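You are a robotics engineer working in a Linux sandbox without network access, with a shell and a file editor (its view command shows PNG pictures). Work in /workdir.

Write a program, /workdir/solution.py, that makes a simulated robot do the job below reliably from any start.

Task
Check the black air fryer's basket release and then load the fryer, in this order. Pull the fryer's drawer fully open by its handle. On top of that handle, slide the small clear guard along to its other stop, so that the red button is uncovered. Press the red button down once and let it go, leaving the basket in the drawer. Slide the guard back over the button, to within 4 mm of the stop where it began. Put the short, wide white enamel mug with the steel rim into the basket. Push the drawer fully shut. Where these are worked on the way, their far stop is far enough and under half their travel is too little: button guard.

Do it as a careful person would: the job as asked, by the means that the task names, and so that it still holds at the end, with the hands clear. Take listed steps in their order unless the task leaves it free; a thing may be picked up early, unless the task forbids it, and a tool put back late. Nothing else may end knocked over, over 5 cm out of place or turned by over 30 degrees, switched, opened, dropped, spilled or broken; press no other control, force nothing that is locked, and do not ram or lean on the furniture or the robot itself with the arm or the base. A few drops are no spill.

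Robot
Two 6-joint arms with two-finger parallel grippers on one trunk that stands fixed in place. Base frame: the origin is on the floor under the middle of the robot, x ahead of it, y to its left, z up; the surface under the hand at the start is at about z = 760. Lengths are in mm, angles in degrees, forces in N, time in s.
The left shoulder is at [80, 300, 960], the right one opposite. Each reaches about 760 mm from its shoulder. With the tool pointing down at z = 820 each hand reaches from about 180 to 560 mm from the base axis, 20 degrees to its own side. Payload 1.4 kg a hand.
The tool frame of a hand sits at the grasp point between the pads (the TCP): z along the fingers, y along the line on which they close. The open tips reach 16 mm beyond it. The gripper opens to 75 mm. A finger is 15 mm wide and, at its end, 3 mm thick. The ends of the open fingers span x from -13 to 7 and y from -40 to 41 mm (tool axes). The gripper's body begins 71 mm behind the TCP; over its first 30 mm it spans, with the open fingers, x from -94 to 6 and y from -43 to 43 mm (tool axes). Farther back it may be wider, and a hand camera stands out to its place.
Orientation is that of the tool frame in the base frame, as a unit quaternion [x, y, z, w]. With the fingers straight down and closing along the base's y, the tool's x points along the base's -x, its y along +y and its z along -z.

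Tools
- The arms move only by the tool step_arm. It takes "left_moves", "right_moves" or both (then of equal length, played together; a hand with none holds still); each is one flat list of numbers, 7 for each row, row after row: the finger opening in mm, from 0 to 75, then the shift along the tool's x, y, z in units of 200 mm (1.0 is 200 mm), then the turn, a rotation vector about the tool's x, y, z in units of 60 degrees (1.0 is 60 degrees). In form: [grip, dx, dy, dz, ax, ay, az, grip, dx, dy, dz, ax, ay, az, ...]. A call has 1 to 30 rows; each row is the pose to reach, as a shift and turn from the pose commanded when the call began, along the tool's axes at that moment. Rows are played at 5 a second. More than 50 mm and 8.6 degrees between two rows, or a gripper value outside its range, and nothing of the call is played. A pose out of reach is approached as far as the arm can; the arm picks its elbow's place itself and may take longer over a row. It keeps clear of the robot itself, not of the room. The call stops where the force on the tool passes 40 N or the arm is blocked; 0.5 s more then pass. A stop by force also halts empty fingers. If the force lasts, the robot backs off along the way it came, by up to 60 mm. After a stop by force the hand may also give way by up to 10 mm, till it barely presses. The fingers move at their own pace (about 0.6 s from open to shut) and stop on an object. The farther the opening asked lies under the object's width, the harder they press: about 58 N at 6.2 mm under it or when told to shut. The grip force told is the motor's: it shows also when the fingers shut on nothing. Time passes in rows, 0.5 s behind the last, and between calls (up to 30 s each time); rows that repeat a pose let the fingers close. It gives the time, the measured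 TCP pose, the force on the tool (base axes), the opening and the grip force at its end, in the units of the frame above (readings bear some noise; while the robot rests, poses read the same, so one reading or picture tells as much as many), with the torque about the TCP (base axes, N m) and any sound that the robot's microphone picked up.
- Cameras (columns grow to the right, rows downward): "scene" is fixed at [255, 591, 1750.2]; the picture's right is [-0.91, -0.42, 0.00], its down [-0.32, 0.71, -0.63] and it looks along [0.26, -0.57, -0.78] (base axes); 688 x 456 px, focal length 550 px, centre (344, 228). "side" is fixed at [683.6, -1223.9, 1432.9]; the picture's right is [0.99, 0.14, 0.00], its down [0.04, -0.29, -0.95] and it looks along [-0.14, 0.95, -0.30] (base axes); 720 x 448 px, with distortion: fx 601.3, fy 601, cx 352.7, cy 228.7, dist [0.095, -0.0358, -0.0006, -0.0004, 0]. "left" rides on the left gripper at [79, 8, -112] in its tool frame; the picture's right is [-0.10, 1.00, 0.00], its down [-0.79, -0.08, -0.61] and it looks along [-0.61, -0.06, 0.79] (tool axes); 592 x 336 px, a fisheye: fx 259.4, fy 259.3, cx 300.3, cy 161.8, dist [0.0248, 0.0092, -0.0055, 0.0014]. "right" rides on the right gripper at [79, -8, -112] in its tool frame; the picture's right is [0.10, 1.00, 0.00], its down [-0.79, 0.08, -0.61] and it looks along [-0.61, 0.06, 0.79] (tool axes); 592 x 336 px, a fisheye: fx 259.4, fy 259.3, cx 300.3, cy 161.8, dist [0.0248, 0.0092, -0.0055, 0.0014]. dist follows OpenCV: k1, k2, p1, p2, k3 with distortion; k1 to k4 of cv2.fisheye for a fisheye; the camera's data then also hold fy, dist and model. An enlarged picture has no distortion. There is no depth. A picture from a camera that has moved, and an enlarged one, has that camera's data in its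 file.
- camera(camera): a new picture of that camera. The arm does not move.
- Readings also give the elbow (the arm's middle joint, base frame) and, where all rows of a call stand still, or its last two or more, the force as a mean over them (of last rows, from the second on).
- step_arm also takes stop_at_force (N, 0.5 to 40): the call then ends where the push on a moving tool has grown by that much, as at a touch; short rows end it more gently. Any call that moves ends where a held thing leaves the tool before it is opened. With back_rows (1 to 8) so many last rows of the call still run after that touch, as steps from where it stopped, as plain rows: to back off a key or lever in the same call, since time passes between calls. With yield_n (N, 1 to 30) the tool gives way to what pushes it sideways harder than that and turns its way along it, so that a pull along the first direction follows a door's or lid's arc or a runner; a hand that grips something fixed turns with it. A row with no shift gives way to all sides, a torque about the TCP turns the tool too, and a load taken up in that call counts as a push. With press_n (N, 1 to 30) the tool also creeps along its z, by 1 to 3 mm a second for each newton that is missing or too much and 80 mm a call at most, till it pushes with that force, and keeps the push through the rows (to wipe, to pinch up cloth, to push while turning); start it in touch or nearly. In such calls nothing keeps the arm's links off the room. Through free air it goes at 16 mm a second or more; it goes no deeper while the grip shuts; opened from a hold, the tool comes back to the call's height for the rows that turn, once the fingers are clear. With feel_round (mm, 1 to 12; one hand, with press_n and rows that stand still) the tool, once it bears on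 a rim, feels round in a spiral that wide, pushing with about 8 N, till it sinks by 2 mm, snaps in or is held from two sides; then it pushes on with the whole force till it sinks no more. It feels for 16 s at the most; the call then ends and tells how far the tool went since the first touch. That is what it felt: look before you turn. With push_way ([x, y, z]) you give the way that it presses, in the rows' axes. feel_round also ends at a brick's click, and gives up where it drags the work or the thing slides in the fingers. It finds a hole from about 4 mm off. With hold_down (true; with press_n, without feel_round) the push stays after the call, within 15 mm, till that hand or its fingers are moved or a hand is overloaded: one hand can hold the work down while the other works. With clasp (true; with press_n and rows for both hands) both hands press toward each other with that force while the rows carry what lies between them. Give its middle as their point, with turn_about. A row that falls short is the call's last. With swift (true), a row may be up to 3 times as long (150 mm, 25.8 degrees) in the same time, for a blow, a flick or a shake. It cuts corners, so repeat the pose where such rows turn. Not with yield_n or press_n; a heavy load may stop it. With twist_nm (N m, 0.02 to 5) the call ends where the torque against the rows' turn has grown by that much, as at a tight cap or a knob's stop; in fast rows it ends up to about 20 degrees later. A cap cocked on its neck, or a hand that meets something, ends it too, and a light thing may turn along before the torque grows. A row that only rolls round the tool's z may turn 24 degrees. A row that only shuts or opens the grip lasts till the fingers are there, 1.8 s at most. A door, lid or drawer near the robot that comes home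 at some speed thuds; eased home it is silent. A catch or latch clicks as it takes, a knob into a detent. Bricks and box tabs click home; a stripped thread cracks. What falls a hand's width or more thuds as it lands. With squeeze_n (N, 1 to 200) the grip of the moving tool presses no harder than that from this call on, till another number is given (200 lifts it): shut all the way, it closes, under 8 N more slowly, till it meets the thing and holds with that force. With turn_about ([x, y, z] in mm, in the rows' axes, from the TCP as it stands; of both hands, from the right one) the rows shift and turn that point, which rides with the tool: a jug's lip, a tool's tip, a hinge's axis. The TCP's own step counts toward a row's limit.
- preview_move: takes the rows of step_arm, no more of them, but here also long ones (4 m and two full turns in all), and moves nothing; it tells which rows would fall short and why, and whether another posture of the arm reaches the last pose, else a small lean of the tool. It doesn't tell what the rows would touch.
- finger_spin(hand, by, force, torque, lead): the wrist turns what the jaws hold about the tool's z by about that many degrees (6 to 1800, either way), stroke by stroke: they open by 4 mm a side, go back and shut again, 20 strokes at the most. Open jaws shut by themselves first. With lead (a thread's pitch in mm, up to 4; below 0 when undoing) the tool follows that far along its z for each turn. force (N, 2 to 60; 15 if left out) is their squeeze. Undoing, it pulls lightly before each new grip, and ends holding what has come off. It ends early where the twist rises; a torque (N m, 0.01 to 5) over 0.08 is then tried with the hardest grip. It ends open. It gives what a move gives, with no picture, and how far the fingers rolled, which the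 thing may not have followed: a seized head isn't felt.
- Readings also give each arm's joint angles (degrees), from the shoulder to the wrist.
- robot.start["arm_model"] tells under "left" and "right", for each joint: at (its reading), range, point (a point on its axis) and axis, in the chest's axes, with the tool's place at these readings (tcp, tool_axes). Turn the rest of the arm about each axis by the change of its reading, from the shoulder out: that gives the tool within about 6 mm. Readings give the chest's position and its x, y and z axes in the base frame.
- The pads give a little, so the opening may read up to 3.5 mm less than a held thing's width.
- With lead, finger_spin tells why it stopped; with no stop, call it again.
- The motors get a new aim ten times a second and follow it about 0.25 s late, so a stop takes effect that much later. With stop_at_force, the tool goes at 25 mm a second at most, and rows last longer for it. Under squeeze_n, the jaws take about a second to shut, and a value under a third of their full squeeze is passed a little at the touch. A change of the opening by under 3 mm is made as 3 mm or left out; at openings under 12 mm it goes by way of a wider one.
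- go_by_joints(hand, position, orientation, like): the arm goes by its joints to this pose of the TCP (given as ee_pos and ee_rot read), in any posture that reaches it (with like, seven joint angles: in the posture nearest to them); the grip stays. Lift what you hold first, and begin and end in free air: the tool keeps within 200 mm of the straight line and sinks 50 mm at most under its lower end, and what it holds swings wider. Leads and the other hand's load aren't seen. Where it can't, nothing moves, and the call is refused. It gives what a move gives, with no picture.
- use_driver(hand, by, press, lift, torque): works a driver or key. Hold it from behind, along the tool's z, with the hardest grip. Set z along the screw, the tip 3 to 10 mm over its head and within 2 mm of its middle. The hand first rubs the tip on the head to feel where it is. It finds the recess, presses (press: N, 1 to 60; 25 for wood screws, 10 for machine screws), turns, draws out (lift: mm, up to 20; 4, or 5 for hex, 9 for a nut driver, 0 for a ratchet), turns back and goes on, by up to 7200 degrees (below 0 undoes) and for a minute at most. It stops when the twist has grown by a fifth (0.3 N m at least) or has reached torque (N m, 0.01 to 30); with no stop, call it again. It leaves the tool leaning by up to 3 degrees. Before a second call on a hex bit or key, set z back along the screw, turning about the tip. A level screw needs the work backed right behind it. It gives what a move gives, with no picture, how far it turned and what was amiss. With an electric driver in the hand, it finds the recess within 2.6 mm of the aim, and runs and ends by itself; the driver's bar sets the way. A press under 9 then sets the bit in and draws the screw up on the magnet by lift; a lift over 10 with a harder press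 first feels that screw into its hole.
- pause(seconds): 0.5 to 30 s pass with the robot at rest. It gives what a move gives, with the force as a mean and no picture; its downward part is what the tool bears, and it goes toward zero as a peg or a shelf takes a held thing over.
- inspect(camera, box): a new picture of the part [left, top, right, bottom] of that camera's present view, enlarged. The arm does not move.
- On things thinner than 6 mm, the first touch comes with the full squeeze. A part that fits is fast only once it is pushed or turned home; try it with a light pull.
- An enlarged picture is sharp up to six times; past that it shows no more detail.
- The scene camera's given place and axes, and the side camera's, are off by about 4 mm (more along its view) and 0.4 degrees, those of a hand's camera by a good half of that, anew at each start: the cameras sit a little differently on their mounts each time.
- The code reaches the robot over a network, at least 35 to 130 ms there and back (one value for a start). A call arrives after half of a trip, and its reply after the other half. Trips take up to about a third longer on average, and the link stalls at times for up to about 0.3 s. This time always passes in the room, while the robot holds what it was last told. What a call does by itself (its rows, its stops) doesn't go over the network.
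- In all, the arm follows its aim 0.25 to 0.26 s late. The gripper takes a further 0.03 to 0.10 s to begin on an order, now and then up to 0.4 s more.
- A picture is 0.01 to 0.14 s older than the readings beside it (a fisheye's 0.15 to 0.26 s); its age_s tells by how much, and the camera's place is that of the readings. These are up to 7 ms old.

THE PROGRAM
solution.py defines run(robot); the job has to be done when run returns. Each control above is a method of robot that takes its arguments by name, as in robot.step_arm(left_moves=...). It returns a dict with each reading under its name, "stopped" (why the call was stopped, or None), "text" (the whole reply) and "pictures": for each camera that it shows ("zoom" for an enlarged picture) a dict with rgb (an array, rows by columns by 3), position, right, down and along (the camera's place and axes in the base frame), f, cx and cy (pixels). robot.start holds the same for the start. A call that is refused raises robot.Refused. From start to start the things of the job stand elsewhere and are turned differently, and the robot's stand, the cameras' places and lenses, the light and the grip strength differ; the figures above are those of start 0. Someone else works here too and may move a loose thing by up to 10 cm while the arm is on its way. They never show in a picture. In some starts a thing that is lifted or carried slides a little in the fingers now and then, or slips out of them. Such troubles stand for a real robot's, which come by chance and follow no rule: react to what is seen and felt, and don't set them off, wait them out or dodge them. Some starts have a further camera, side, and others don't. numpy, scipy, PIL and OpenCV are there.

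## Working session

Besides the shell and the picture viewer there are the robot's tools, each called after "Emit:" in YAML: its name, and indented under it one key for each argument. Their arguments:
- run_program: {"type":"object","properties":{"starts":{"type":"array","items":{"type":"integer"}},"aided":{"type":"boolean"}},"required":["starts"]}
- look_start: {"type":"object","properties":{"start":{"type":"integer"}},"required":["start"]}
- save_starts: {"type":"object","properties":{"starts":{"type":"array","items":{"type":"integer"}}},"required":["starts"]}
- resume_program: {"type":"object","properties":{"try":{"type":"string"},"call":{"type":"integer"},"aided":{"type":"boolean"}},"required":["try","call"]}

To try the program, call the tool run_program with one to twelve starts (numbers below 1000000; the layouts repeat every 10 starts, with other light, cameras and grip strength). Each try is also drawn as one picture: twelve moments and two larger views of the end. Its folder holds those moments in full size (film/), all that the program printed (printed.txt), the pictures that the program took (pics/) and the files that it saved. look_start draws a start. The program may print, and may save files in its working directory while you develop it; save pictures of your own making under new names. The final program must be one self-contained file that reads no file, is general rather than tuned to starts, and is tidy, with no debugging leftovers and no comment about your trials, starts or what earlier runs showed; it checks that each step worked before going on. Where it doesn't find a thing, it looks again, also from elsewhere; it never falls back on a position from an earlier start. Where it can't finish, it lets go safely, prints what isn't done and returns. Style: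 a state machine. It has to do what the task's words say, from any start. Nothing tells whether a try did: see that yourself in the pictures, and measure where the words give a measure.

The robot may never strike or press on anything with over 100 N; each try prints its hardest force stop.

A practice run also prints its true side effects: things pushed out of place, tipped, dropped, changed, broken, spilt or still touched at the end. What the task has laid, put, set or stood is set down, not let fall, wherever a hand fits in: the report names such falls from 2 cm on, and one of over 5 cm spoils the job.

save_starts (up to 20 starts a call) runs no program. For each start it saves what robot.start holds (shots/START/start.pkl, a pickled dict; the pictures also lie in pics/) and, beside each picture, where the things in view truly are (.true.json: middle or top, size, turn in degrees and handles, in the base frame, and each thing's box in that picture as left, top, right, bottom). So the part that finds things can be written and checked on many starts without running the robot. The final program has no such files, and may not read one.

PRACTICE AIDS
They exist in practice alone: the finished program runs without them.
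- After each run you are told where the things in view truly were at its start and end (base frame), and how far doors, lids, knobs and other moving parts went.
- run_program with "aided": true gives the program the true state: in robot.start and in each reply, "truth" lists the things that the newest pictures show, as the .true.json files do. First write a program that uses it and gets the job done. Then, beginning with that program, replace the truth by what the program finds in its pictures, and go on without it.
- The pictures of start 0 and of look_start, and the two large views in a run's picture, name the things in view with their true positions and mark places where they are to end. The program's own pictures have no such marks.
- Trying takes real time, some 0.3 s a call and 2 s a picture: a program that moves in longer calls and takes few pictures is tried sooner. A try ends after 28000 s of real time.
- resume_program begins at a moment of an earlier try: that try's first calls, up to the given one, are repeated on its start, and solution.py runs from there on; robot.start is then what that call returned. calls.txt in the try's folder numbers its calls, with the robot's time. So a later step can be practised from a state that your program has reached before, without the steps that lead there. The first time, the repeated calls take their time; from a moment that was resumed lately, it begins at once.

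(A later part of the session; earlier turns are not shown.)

```bash
cd /workdir && cat src/g_job.py
```

```text
# ---------------------------------------------------------------- the job

STEPS = ["pull the drawer fully open", "slide the guard open", "press the red button",
         "slide the guard back", "put the mug into the basket", "push the drawer shut"]
NOTHING, DRAWER_OPEN, GUARD_OPEN, PRESSED, GUARD_BACK, LOADED, FINISHED = range(7)
TRIES = 5  # how often a state is entered before the job is given up
MORE_TRIES = {"find_mug": 15, "check_basket": 15, "recover": 15}
ASIDE = 70.0  # how far the drawer stays out while it makes room for the hand


class Job:
    """A state machine: each state does one thing, checks it and returns the next state."""

    def __init__(self, robot):
        self.left, self.right = Arm(robot, "left"), Arm(robot, "right")
        self.fixed_cameras = [FixedCamera(robot, name) for name in ("scene", "side") if name in robot.start["pictures"]]
        self.progress = NOTHING
        self.visits = Counter()
        self.given_up = False
        self.fryer = None  # the button's pose while the drawer is shut
        self.drawn = 0.0  # how far the drawer is out
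        self.shut_guard_look = None
        self.mug = None  # the rim's pose where the mug last stood, x towards its handle
        self.votes = None  # the scores for the way that handle points
        self.grasp = None  # where the left hand is to take it
        self.carrier = None  # the arm that has lifted the mug
        self.held = None  # the mug's pose in that hand

    @property
    def inward(self):
        return self.fryer.R[:, 0]

    @property
    def handle(self):
        return self.fryer.moved(-self.drawn * self.inward)

    @property
    def basket(self):
        return self.handle.nudged([BASKET_U, 0, BASKET_RIM_W, 0, 0, 0])

    # ------------------------------------------------------------ looking

    def viewpoints(self, lean):
        """Cameras that look at the table from ever more places."""
        yield from self.fixed_cameras
        for arm, bearings in ((self.right, (20, 60, -20)), (self.left, (-50, -10))):
            arm.fingers(75)
            for bearing in bearings:
                arm.come_over(Pose(arm.linkage.base + 220 * circle(bearing) + SAFE_Z * UP, tool_axes(bearing, lean)))
                yield arm
            self.park(arm)

    def sight_button(self, arm):
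        """Anchor an arm roughly on the red button."""
        seen = onto_button(arm.close_up(self.handle.p, 120), self.handle, 90)
        if seen is None:
            raise Trouble("the red button is not in sight")
        note('button', arm.hand, self.handle.local(seen.p))
        arm.anchor(seen, self.handle)

    def sight_top(self, edges=None):
        """Anchor the right arm on the handle's top. Returns the picture and the handle's pose in it."""
        if edges is None:
            edges = np.vstack([handle_edges(), button_edges()] + [catch_edges()] * int(self.drawn > 100))
        pic = self.right.close_up(self.handle.world([0, 0, -5]), 42)
        seen, share = fit_edges(pic, edges, search_edges(pic, edges, self.handle, 4)[0])
        note('sight', self.handle.local(seen.p), turn_of(self.handle.R.T @ seen.R), share)
        if share < 0.5:
            raise Trouble("the handle's top is not plainly seen")
        self.right.anchor(seen, self.handle)
        return pic, seen

    def sight_grip(self):
        """Anchor the left arm on the outline of the handle's grip."""
        pic = self.left.close_up(self.handle.world([-35, 16, -58]), 75)
        seen, _ = search_edges(pic, grip_edges(), self.handle, 22)
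        seen, share = search_edges(pic, grip_edges(), seen, 7)
        note('grip', self.handle.local(seen.p), turn_of(self.handle.R.T @ seen.R), share)
        if share < 0.45:
            raise Trouble("the handle's grip is not plainly seen")
        self.left.anchor(seen, self.handle)

    def look_at_guard(self):
        """Bring the right hand over the guard and tell how it looks."""
        right = self.right
        right.fingers(50)
        view = self.handle @ tip_at(-12, 24)
        if np.linalg.norm(right.pose.p - view.p) > 30:
            right.come_over(self.handle @ tip_at(-25, 40))
            self.sight_button(right)
            self.sight_top()
        right.go(view, 2)
        look = guard_sight(*self.sight_top())
        note('guard', look)
        return look

    def guard_is_open(self, look):
        return look.edge < 0.6 * self.shut_guard_look.edge and look.haze > self.shut_guard_look.haze + 0.15

    def guard_is_shut(self, look):
        return look.edge > 0.6 * self.shut_guard_look.edge and abs(look.slid - self.shut_guard_look.slid) < 2.0

    def sight_mug(self, arm, within):
        """Anchor an arm on the standing mug, which must be within so many mm of where it was seen."""
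        _, place = steel_rim(arm.close_up(self.mug.p, 55 + within), self.mug.p, within)
        pic = arm.close_up(place - 10 * UP, 90)
        rim, share = fit_rim(pic, Pose(place, np.eye(3)))
        note('rim', arm.hand, _, rim.p - self.mug.p, turn_of(rim.R), share)
        if share < 0.5 or abs(rim.p[2] - RIM_Z) > 28 or np.abs(rim.p - self.mug.p)[:2].max() > within + 5:
            raise Trouble("the mug is no longer where it was seen")
        self.votes = self.votes / 2 + handle_scores(pic, rim)
        note('votes', YAWS[self.votes.argmax()], self.votes.max(), YAWS[handle_scores(pic, rim).argmax()], handle_scores(pic, rim).max())
        standing = Pose([*rim.p[:2], RIM_Z], np.eye(3))
        arm.anchor(rim, standing)
        self.mug = Pose(arm.as_found(standing, 20).p, turn([0, 0, YAWS[self.votes.argmax()]]))

    def sight_held(self, arm):
        """Check that the mug hangs in the hand, and take note of how."""
        mug = arm.pose @ self.held
        rim, share = hanging_rim(arm.close_up(mug.p, 70), arm.pose, self.held)
        note('held', mug.local(rim.p), turn_of(mug.R.T @ rim.R), share, arm.width, arm.pose.local(rim.p))
        if arm.width < 1.0:
            raise Trouble("the mug has slipped out of the fingers")
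        if share > 0.3:
            self.held = arm.pose.inverse() @ rim

    def sight_basket(self):
        """Anchor the left arm, which holds the mug, on the basket's rim; its height is known from the mug."""
        left, basket = self.left, self.basket
        balls = laden_balls(self.held)
        seen, share = fit_basket(left.close_up(basket.p, 135), basket, placed(left.pose, balls[balls[:, 2] > -70]))
        note('basket', basket.local(seen.p), turn_of(basket.R.T @ seen.R), share)
        if share < 0.28:
            raise Trouble("the basket's rim is not plainly seen")
        height = left.shift[2]
        left.anchor(seen, basket)
        left.shift[2] = height

    # ------------------------------------------------------------ motions

    def park(self, arm):
        bearing = 10 if arm is self.left else -45
        arm.unanchor()
        arm.come_over(Pose(arm.linkage.base + 280 * circle(bearing) + SAFE_Z * UP, tool_axes(bearing, 12)))

    def withdraw(self, arm):
        """Let go, back off along the fingers and park."""
        arm.follow([arm.reading], 5)
        arm.fingers(max(arm.grip, min(75.0, arm.width + 25)))
        back = arm.pose.moved(10 * UP - 55 * arm.pose.R[:, 2])
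        if arm.pose.p[2] < SAFE_Z - 20 and arm.reaches(back):
            arm.move(back, step=15)
        self.park(arm)

    def grasp_handle(self):
        right = self.right
        right.fingers(75)
        views = (self.handle @ tip_at(u, 25) for u in range(-60, -260, -10))
        view = next((view for view in views if right.reaches(view.moved(15 * self.inward))), None)
        if view is None:
            raise Trouble("the handle is out of reach")
        right.come_over(view)
        self.sight_button(right)
        self.sight_top()
        self.fryer = right.as_found(self.fryer)
        grasp = self.handle @ HANDLE_GRASP
        right.move(grasp.moved(-60 * self.inward + 70 * UP), grasp.moved(-45 * self.inward + 10 * UP))
        right.go(grasp, 2.5)
        right.fingers(0, squeeze=50)
        note('grasp', right.width)
        if not 31 < right.width < 39:
            raise Trouble("the fingers missed the handle")

    def release_handle(self):
        right = self.right
        right.bear(self.inward)
        right.fingers(62)
        right.move(right.pose.moved(-40 * self.inward + 10 * UP), right.pose.moved(-55 * self.inward + 80 * UP))

    def slide_guard(self, start, end, force):
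        """Pinch the guard's sides and slide it from one stop to the other."""
        right, height = self.right, -1.0
        right.go(self.handle @ tip_at(-2 - start, 7), 1.5, step=8)
        self.sight_top()
        for _ in range(4):
            right.settle((self.handle @ tip_at(-2 - start, height)).p, 0.9)
            right.fingers(0, squeeze=3 * force)
            note('pinch', right.width, self.handle.local(right.pose.world(FINGERTIP)))
            if 25 < right.width < 34.5:
                way = self.inward * np.sign(start - end)
                right.push(0.7 * GUARD_TRAVEL * way, 3)
                right.drag(way, 0.3 * GUARD_TRAVEL + 9, 2.5, force)
                note('slid', right.lead(way), right.width, self.handle.local(right.pose.world(FINGERTIP)))
                right.bear(way, 1)
                break
            height += 2.0 if right.width > 30 else -2.5
            right.fingers(50)
        right.fingers(50)
        right.push(22 * UP)

    def approach_mug(self, arm, grasp):
        arm.fingers(RIM_OPENING)
        arm.come_over(backed_off(grasp))
        self.sight_mug(arm, 60)

    def pick(self, arm, grasp):
        """Pinch the mug's rim and lift it a little."""
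        self.held = grasp.inverse() @ self.mug
        arm.move(backed_off(grasp))
        arm.go(grasp.moved(-45 * grasp.R[:, 2]), 2.5)
        facing = self.mug.R
        self.sight_mug(arm, 15)
        self.mug = Pose(self.mug.p, facing)
        arm.go(self.mug @ self.held.inverse(), 1.5, step=15)
        arm.fingers(0, squeeze=200)
        note('mug grip', arm.width)
        if not 1.0 < arm.width < 9:
            raise Trouble("the fingers missed the mug's rim")
        self.sight_held(arm)
        note('height', (arm.pose @ self.held).p[2] - RIM_Z)
        arm.shift = arm.shift + ((arm.pose @ self.held).p[2] - RIM_Z) * UP
        self.carrier = arm
        arm.go(arm.pose.moved(16 * UP), 3, step=6)
        arm.trail = [arm.command]

    def set_down(self, arm, floor):
        """Lower the held mug until its foot meets a floor, and let go."""
        self.sight_held(arm)
        least = arm.lead(-UP)
        for _ in range(14):
            mug, least = arm.pose @ self.held, min(least, arm.lead(-UP))
            foot = (mug.world(mug_balls()[:, :3])[:, 2] - mug_balls()[:, 3]).min()
            note('foot', foot - floor, arm.lead(-UP), arm.force)
            if foot < floor + 0.5 or arm.lead(-UP) > least + 18:
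                break
            arm.push(-np.clip(0.6 * (foot - floor), 2, 8) * UP, 4)
        arm.fingers(24)
        self.carrier = None

    def way_in(self):
        """The left hand's poses from the basket's floor upward."""
        gap, way = plan_loading(self.left, self.fryer, self.held)
        note('way', gap, *([way[0].p, heading(way[0].R[:, 2]), self.handle.local((way[0] @ self.held).p)] if way else []))
        if gap < 4:
            raise Trouble("the mug does not fit into the basket as it is held")
        return way

    # ------------------------------------------------------------ states

    def survey(self):
        for arm in (self.left, self.right):
            if self.visits["survey"] == 1:
                arm.calibrate()
            note('lens', arm.hand, arm.lens_error)
            self.park(arm)
        self.fryer = next(filter(None, (find_fryer(eye.picture()) for eye in self.viewpoints(lean=35))), None)
        if self.fryer is None:
            raise Trouble("the fryer was not found")
        note('fryer', self.fryer.p, heading(self.inward))
        return self.find_mug

    def find_mug(self):
        """Find the mug and the way its handle points, and see whether it has to be moved first."""
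        self.park(self.left)
        self.park(self.right)
        table = (self.left.linkage.base + self.right.linkage.base) / 2 + [350, -130, RIM_Z]
        sightings, agreeing = [], []
        for eye in self.viewpoints(lean=12):
            sightings += rims_in_view(eye, table, [plainest(agreeing).place] if agreeing else [])
            agreeing = most_agreeing(sightings)
            self.votes = sum((sighting.votes for sighting in agreeing), np.zeros(len(YAWS)))
            note('votes', len(agreeing), YAWS[self.votes.argmax()], self.votes.max(), is_decided(self.votes))
            if len(agreeing) > 1 and plainest(agreeing).share > PLAIN_RIM:
                if is_decided(self.votes) or eye is self.left:
                    break
        if not agreeing:
            raise Trouble("the mug was not found")
        self.park(self.left)
        self.mug = Pose([*plainest(agreeing).place[:2], RIM_Z], turn([0, 0, YAWS[self.votes.argmax()]]))
        if self.drawn < DRAWER_TRAVEL and in_the_way(self.fryer, self.mug, 0):
            return self.move_mug
        self.grasp = loading_grasp(self.left, self.fryer, self.mug, 8)
        if self.grasp is None:
            return self.move_mug
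        return self.open_drawer if self.drawn < DRAWER_TRAVEL or self.progress == NOTHING else self.take_mug

    def move_mug(self):
        """Set the mug down clear of the drawer, where the left hand can take it."""
        right = self.right
        self.park(right)
        for eye in self.viewpoints(lean=12):
            crowding = clutter(eye.picture(), self.mug)
            plan = plan_move(right, self.left, self.fryer, self.drawn, self.mug, crowding)
            if plan:
                break
            if self.drawn == DRAWER_TRAVEL and plan_move(right, self.left, self.fryer, ASIDE, self.mug, crowding):
                self.park(self.left)
                return self.make_room
        else:
            raise Trouble("there is no way to bring the mug to a better place")
        self.park(self.left)
        (grasp, goal), before = plan, self.mug.p
        note('move', self.mug.p, grasp.p, goal.p, heading(grasp.R[:, 2]))
        self.approach_mug(right, grasp)
        if np.linalg.norm(self.mug.p - before) > 25:
            return self.move_mug
        self.pick(right, grasp.moved(self.mug.p - before))
        self.sight_held(right)
        right.go(goal.moved(16 * UP), 4, step=15)
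        self.set_down(right, TABLE)
        right.move(backed_off(right.pose), step=15)
        return self.find_mug

    def make_room(self):
        """Push the drawer part way in for a while, since its handle hangs over the mug."""
        right, way = self.right, self.inward
        self.grasp_handle()
        shut = right.pose.p + self.drawn * way
        try:
            right.drag(way, self.drawn - ASIDE, 15, 20)
        finally:
            self.drawn = (shut - right.pose.p) @ way
        self.release_handle()
        return self.find_mug

    def open_drawer(self):
        right, way, attempt = self.right, -self.inward, self.visits["open_drawer"]
        self.grasp_handle()
        start = right.pose.p - self.drawn * way
        try:
            stuck = right.drag(way, 15, 3, 16)
            note('crack', stuck, right.lead(way), right.force)
            if not stuck and right.lead(way) < 14 + 2 * attempt:  # a harder pull is dragging the whole fryer
                right.drag(way, DRAWER_TRAVEL - 45 - (right.pose.p - start) @ way, 30, 20)
                stuck = right.drag(way, 60, 3, 4 + 2 * attempt)
            note('pulled', stuck, (right.pose.p - start) @ self.fryer.R, right.lead(way), right.force)
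        finally:
            self.drawn = min(DRAWER_TRAVEL, (right.pose.p - start) @ way)
        self.release_handle()
        if not stuck or self.drawn < DRAWER_TRAVEL - 5 * attempt:
            raise Trouble("the drawer did not come to its stop")
        self.drawn, self.progress = DRAWER_TRAVEL, max(self.progress, DRAWER_OPEN)
        return self.next_step()

    def open_guard(self):
        look = self.look_at_guard()
        self.shut_guard_look = self.shut_guard_look or look
        if self.guard_is_open(look):
            self.progress = GUARD_OPEN
            return self.hold_handle
        self.slide_guard(0, GUARD_TRAVEL, 3 + 2 * self.visits["open_guard"])
        return self.open_guard

    def hold_handle(self):
        """A press would tip the fryer and the guard would shove the drawer in, so the left hand holds the handle."""
        left, aside = self.left, self.handle.R[:, 1]
        if self.right.pose.p[2] < SAFE_Z - 20:
            self.right.move(self.handle @ tip_at(-12, 50), self.handle @ tip_at(-12, 60, -130))
        left.fingers(56)
        left.come_over(self.handle @ SIDE_VIEW)
        self.sight_button(left)
        left.move(self.handle @ GRIP_VIEW)
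        self.sight_grip()
        prop = self.handle @ HANDLE_PROP
        left.go(prop.moved(45 * aside), 3)
        left.go(prop, 3, step=10)
        left.bear(aside)
        left.fingers(0, squeeze=50)
        note('prop', left.width, self.handle.local(left.pose.p), left.force, self.handle.R.T @ (left.command.p - left.reading.p))
        if not 11 < left.width < 23:
            raise Trouble("the left hand missed the handle")
        left.bear(UP, 5)
        left.bear(-self.inward, 4)
        return self.press_button if self.progress == GUARD_OPEN else self.shut_guard

    def press_button(self):
        right = self.right
        if not self.guard_is_open(self.look_at_guard()):
            self.progress = DRAWER_OPEN
            raise Trouble("the guard covers the button")
        right.fingers(0, squeeze=30)
        right.go(self.handle @ tip_at(0, 10), 1.2, step=8)
        self.sight_top(np.vstack([handle_edges(), button_edges()]))
        right.settle((self.handle @ tip_at(0, 6)).p, 1.0)
        depth, right.clicked = 0.0, False
        try:
            while depth < BUTTON_TRAVEL - 0.4 and right.lead(-UP) < 22:
                right.push(-3 * UP, 3)
                depth = button_depth(*self.sight_top(handle_edges()))
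                note('press', depth, self.handle.local(right.pose.world(FINGERTIP)), right.lead(-UP), right.force)
            right.push(-2.5 * UP, 3)
        finally:
            if right.clicked or depth > 0.7 * BUTTON_TRAVEL:
                self.progress = PRESSED
        right.move(self.handle @ tip_at(-2, 24), step=12)
        if self.progress < PRESSED:
            raise Trouble("the button did not go down")
        return self.shut_guard

    def shut_guard(self):
        if self.guard_is_shut(self.look_at_guard()):
            self.progress = GUARD_BACK
            return self.free_handle
        self.slide_guard(GUARD_TRAVEL, 0, 3 + 2 * self.visits["shut_guard"])
        return self.shut_guard

    def free_handle(self):
        left = self.left
        self.park(self.right)
        left.bear(UP)
        left.bear(self.inward)
        left.fingers(56)
        left.move(left.pose.moved(65 * self.handle.R[:, 1] + 10 * UP), self.handle @ SIDE_VIEW.moved([0, 20, 0]))
        return self.find_mug

    def take_mug(self):
        left = self.left
        self.park(self.right)
        self.approach_mug(left, self.grasp)
        grasp = loading_grasp(left, self.fryer, self.mug, 0)
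        if grasp is None:
            self.park(left)
            return self.move_mug
        note('take', self.mug.p, grasp.p, heading(grasp.R[:, 2]))
        if fryer_gap(self.fryer, self.drawn, line(left.pose, backed_off(grasp)), hand_balls(RIM_OPENING)) < 20:
            left.move(left.aloft(left.pose), left.aloft(backed_off(grasp)))
        self.pick(left, grasp)
        return self.load_mug

    def load_mug(self):
        left = self.left
        self.sight_held(left)
        lifted = upward(left, left.pose, self.held, LIFTS + RIM_Z - (left.pose @ self.held).p[2])
        if lifted is None:
            raise Trouble("the mug cannot be lifted as it is held")
        left.move(*lifted, step=20)
        left.settle(lifted[-1].p, 10)
        left.as_found(self.mug)
        self.sight_held(left)
        view = short_of(self.way_in()[-1], 55)
        note('carry', fryer_gap(self.fryer, self.drawn, line(left.pose, view), laden_balls(self.held)), left.droop)
        if fryer_gap(self.fryer, self.drawn, line(left.pose, view), laden_balls(self.held)) < 15:
            raise Trouble("the mug is not clear of the drawer")
        left.travel(view)
        self.sight_held(left)
        self.sight_basket()
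        way = self.way_in()
        for pose in way[:0:-1]:
            left.go(pose, 2.5, step=10)
        self.set_down(left, self.handle.p[2] + BASKET_FLOOR_W)
        left.move(*way[1:], step=15)
        return self.check_basket

    def check_basket(self):
        """Look whether the mug is in the basket."""
        left = self.left
        bearing = heading(self.basket.p - left.linkage.base)
        left.come_over(left.aloft(Pose(self.basket.p - 60 * circle(bearing), tool_axes(bearing, 30))))
        area = pale_area(left.picture(), self.basket.p, 85)
        note('pale', area)
        self.park(left)
        if area < 1000:
            return self.find_mug
        self.progress = LOADED
        return self.shut_drawer

    def shut_drawer(self):
        right, way = self.right, self.inward
        self.grasp_handle()
        shut, right.clicked = right.pose.p + self.drawn * way, False
        try:
            right.drag(way, self.drawn - 50, 30, 20)
            limit = 12 + 4 * self.visits["shut_drawer"]
            while not right.clicked and right.lead(way) < limit and (right.pose.p - shut) @ way < 6:
                right.push(3 * way, 3)
            right.bear(way, max(9, right.lead(way)))
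            note('pushed', right.clicked, (right.pose.p - shut) @ self.fryer.R, right.lead(way), right.force)
        finally:
            self.drawn = max(0.0, (shut - right.pose.p) @ way)
        self.release_handle()
        if not right.clicked and self.drawn > 6:
            raise Trouble("the drawer did not go home")
        self.progress = FINISHED
        self.park(right)
        return None

    def put_back(self):
        """Carry the held mug back the way it came and stand it on the table."""
        arm = self.carrier
        arm.follow(arm.trail[::-1])
        self.set_down(arm, TABLE)
        return self.recover

    def recover(self):
        """Get the hands clear and take the job up again at the first step that is not done."""
        if self.carrier and self.carrier.width > 1.0 and self.visits["put_back"] < TRIES:
            return self.put_back
        self.carrier = None
        self.withdraw(self.right)
        self.withdraw(self.left)
        if self.given_up or self.progress == FINISHED:
            return None
        if self.fryer is not None:
            sights = (find_drawer(eye.picture(), self.fryer) for eye in self.viewpoints(lean=35))
            drawn = next((drawn for drawn in sights if drawn is not None), self.drawn)
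            note('drawer', drawn, self.drawn)
            if abs(drawn - self.drawn) > 20:
                self.drawn = drawn
        return self.next_step()

    def give_up(self):
        self.given_up = True
        return self.recover

    def next_step(self):
        if self.progress == NOTHING and self.drawn < 20:
            self.drawn = 0.0
            return self.survey
        if self.progress < LOADED and self.drawn < DRAWER_TRAVEL:
            return self.open_drawer
        return {NOTHING: self.open_drawer, DRAWER_OPEN: self.open_guard, GUARD_OPEN: self.hold_handle,
                PRESSED: self.hold_handle, GUARD_BACK: self.check_basket, LOADED: self.shut_drawer}[self.progress]


def run(robot):
    job = Job(robot)
    state = job.survey
    while state:
        name = state.__name__
        job.visits[name] += 1
        note('==', name)
        if job.visits[name] > MORE_TRIES.get(name, TRIES):
            state = None if job.given_up else job.give_up
            continue
        try:
            state = state()
        except (Trouble, robot.Refused, ValueError) as trouble:
            print(f"{name}: {trouble}")
            note('TROUBLE', trouble, traceback.format_exc()[-600:] if isinstance(trouble, ValueError) else '')
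            state = job.recover
    if job.progress < FINISHED:
        print("Not done: " + "; ".join(STEPS[job.progress:]))
```

```bash
cd /workdir && cat build.sh && wc -l src/* && cat src/a_base.py
```

```text
#!/bin/bash
cd /workdir; if [ "$1" = final ]; then cat src/[a-y]_*.py | grep -v '^ *note(' > solution.py; else cat src/[a-z]_*.py > solution.py; fi; python3 -m py_compile solution.py
  197 src/a_base.py
  202 src/b_handle.py
   51 src/c_find.py
  202 src/d_mug.py
  266 src/e_arm.py
  199 src/f_plan.py
  544 src/g_job.py
   40 src/z_dev.py
 1701 total
"""Check an air fryer's basket release, then load the fryer with the enamel mug.

The right hand works the drawer, the guard and the button. The left hand holds
the handle up while the button is pressed, and sets the mug into the basket.
Lengths are in mm and angles in degrees. The fryer's own axes have their origin
on top of the red button: u into the fryer, v to its left, w up.
"""
from collections import Counter, namedtuple
from itertools import islice, product

import cv2
import numpy as np
from scipy.interpolate import PchipInterpolator
from scipy.ndimage import gaussian_filter1d, map_coordinates
from scipy.optimize import least_squares, minimize
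from scipy.spatial.transform import Rotation

UP = np.array([0.0, 0.0, 1.0])
TABLE = 760.0
SAFE_Z = TABLE + 275.0
FINGERTIP = np.array([5.0, 0.0, 16.0])  # in the tool's axes
STAND_X, STAND_Z = 163.0, 865.0  # the front and the top of the robot's own stand

# The fryer.
BUTTON_Z = TABLE + 195.0
BODY_U = 160.0
BASKET_U = 159.0
BASKET_RADIUS = 102.3
BASKET_RIM_W = -18.0
BASKET_FLOOR_W = -150.0
DRAWER_TRAVEL = 235.0
GUARD_TRAVEL = 22.0
BUTTON_TRAVEL = 5.0

# The mug.
MUG_RADIUS = 40.0
MUG_HEIGHT = 76.5
RIM_Z = TABLE + MUG_HEIGHT
GRASP_DEPTH = 12.0


class Trouble(Exception):
    """A step did not work out."""


# ---------------------------------------------------------------- geometry

def unit(v):
    v = np.asarray(v, float)
    return v / np.linalg.norm(v)


def turn(rotvec):
    return Rotation.from_rotvec(np.asarray(rotvec, float), degrees=True).as_matrix()


def turn_of(matrix):
    return Rotation.from_matrix(matrix).as_rotvec(degrees=True)


def heading(v):
    return float(np.degrees(np.arctan2(v[1], v[0])))


def wrap(angle):
    return (angle + 180.0) % 360.0 - 180.0


def circle(angles):
    a = np.radians(angles)
    return np.stack([np.cos(a), np.sin(a), np.zeros_like(a)], -1)


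def tool_axes(yaw, lean, roll=0.0):
    """Fingers pointing down, then leaning forward by lean along the heading yaw."""
    return turn([0, 0, yaw]) @ turn([0, -lean, 0]) @ np.diag([-1.0, 1.0, -1.0]) @ turn([0, 0, roll])


class Pose:
    """An origin p and axes R (as columns) in the base frame."""

    def __init__(self, p, R):
        self.p, self.R = np.array(p, float), np.array(R, float)

    def world(self, local):
        return np.asarray(local, float) @ self.R.T + self.p

    def local(self, world):
        return (np.asarray(world, float) - self.p) @ self.R

    def moved(self, shift):
        return Pose(self.p + shift, self.R)

    def nudged(self, x):
        """Shifted by x[:3] and turned by x[3:], both in its own axes."""
        return Pose(self.world(x[:3]), self.R @ turn(x[3:]))

    def inverse(self):
        return Pose(-self.p @ self.R, self.R.T)

    def __matmul__(self, other):
        return Pose(self.world(other.p), self.R @ other.R)


# ---------------------------------------------------------------- pictures

def project(pic, points):
    """Pixel coordinates of base-frame points; pixel centres lie at halves."""
    d = np.asarray(points, float) - pic["position"]
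    x, y, z = d @ pic["right"], d @ pic["down"], d @ pic["along"]
    if pic.get("model") == "fisheye":
        r = np.hypot(x, y) + 1e-9
        t = np.arctan2(r, z)
        gain = t * np.polyval(np.r_[pic["dist"][::-1], 1.0], t * t) / r
        a, b = x * gain, y * gain
    else:
        z = np.maximum(z, 1e-3)
        a, b = x / z, y / z
        if pic.get("model") == "radial":
            k1, k2, _, _, k3 = pic["dist"]
            gain = np.polyval([k3, k2, k1, 1.0], np.minimum(a * a + b * b, 1.0))
            a, b = a * gain, b * gain
    return np.stack([pic["cx"] + pic["f"] * a, pic["cy"] + pic.get("fy", pic["f"]) * b], -1)


def ray(pic, pixel):
    """The direction in which a pixel looks."""
    axes = np.array([pic["right"], pic["down"], pic["along"]])
    start = (np.asarray(pixel, float) - [pic["cx"], pic["cy"]]) / pic["f"]
    fit = least_squares(lambda s: project(pic, pic["position"] + np.r_[s, 1.0] @ axes) - pixel, start)
    return unit(np.r_[fit.x, 1.0] @ axes)


def at_height(pic, pixel, z):
    way = ray(pic, pixel)
    return pic["position"] + way * (z - pic["position"][2]) / min(way[2], -1e-3)


def inside(pic, pixels, margin=2.0):
    height, width = pic["rgb"].shape[:2]
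    x, y = pixels[..., 0], pixels[..., 1]
    return (x > margin) & (x < width - margin) & (y > margin) & (y < height - margin)


def sample(image, pixels):
    return map_coordinates(image, [pixels[..., 1] - 0.5, pixels[..., 0] - 0.5], order=1, mode="nearest")


def scale_at(pic, point):
    """Pixels per mm at a point."""
    d = np.asarray(point, float) - pic["position"]
    return pic["f"] / (np.linalg.norm(d) if pic.get("model") == "fisheye" else max(d @ pic["along"], 1.0))


def box_around(pic, place, radius):
    """The square part of a picture that shows what lies within a radius of a place."""
    height, width = pic["rgb"].shape[:2]
    half = np.clip(radius * scale_at(pic, place), 30, height / 2 - 1)
    middle = np.clip(project(pic, place), half, [width - half, height - half])
    return np.r_[middle - half, middle + half].astype(int).tolist()


def grey(pic, blur=0.8):
    return cv2.GaussianBlur(pic["rgb"].astype(np.float32).mean(2), (0, 0), blur)


def disc(radius):
    return cv2.getStructuringElement(cv2.MORPH_ELLIPSE, (2 * int(radius) + 1,) * 2)


def redness(pic, blur=0.8):
    rgb = cv2.GaussianBlur(pic["rgb"].astype(np.float32), (0, 0), blur)
    return rgb[..., 0] - np.maximum(rgb[..., 1], rgb[..., 2])


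def red_spots(pic):
    """Middle and area of each clearly red patch."""
    red = redness(pic)
    mask = (red > 28) & (red > 0.2 * cv2.GaussianBlur(pic["rgb"][..., 0].astype(np.float32), (0, 0), 0.8))
    _, _, stats, middles = cv2.connectedComponentsWithStats(mask.astype(np.uint8))
    return [(middle + 0.5, area) for middle, area in zip(middles[1:], stats[1:, cv2.CC_STAT_AREA])]


def softened(misses, scale):
    """Misses shrunk so that those far beyond a scale hardly count in a least-squares fit."""
    return np.sign(misses) * scale * np.sqrt(np.log1p((misses / scale) ** 2))


def steepest(read, at, normals, reach):
    """The steepest drop in what read gives along each normal, and how far it is to be trusted."""
    steps = np.arange(-reach - 1, reach + 1.01, 0.5)
    values = read(at[:, None] + steps[:, None] * normals[:, None])
    drop = -np.gradient(gaussian_filter1d(values, 1, axis=1), 0.5, axis=1)
    best, rows = drop[:, 1:-1].argmax(1) + 1, np.arange(len(at))
    before, peak, after = drop[rows, best - 1], drop[rows, best], drop[rows, best + 1]
    fine = np.clip(0.5 * (before - after) / (before - 2 * peak + after - 1e-9), -0.5, 0.5)
    return at + normals * (steps[best] + 0.5 * fine)[:, None], np.clip((peak - 2) / 8, 0, 1)
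```

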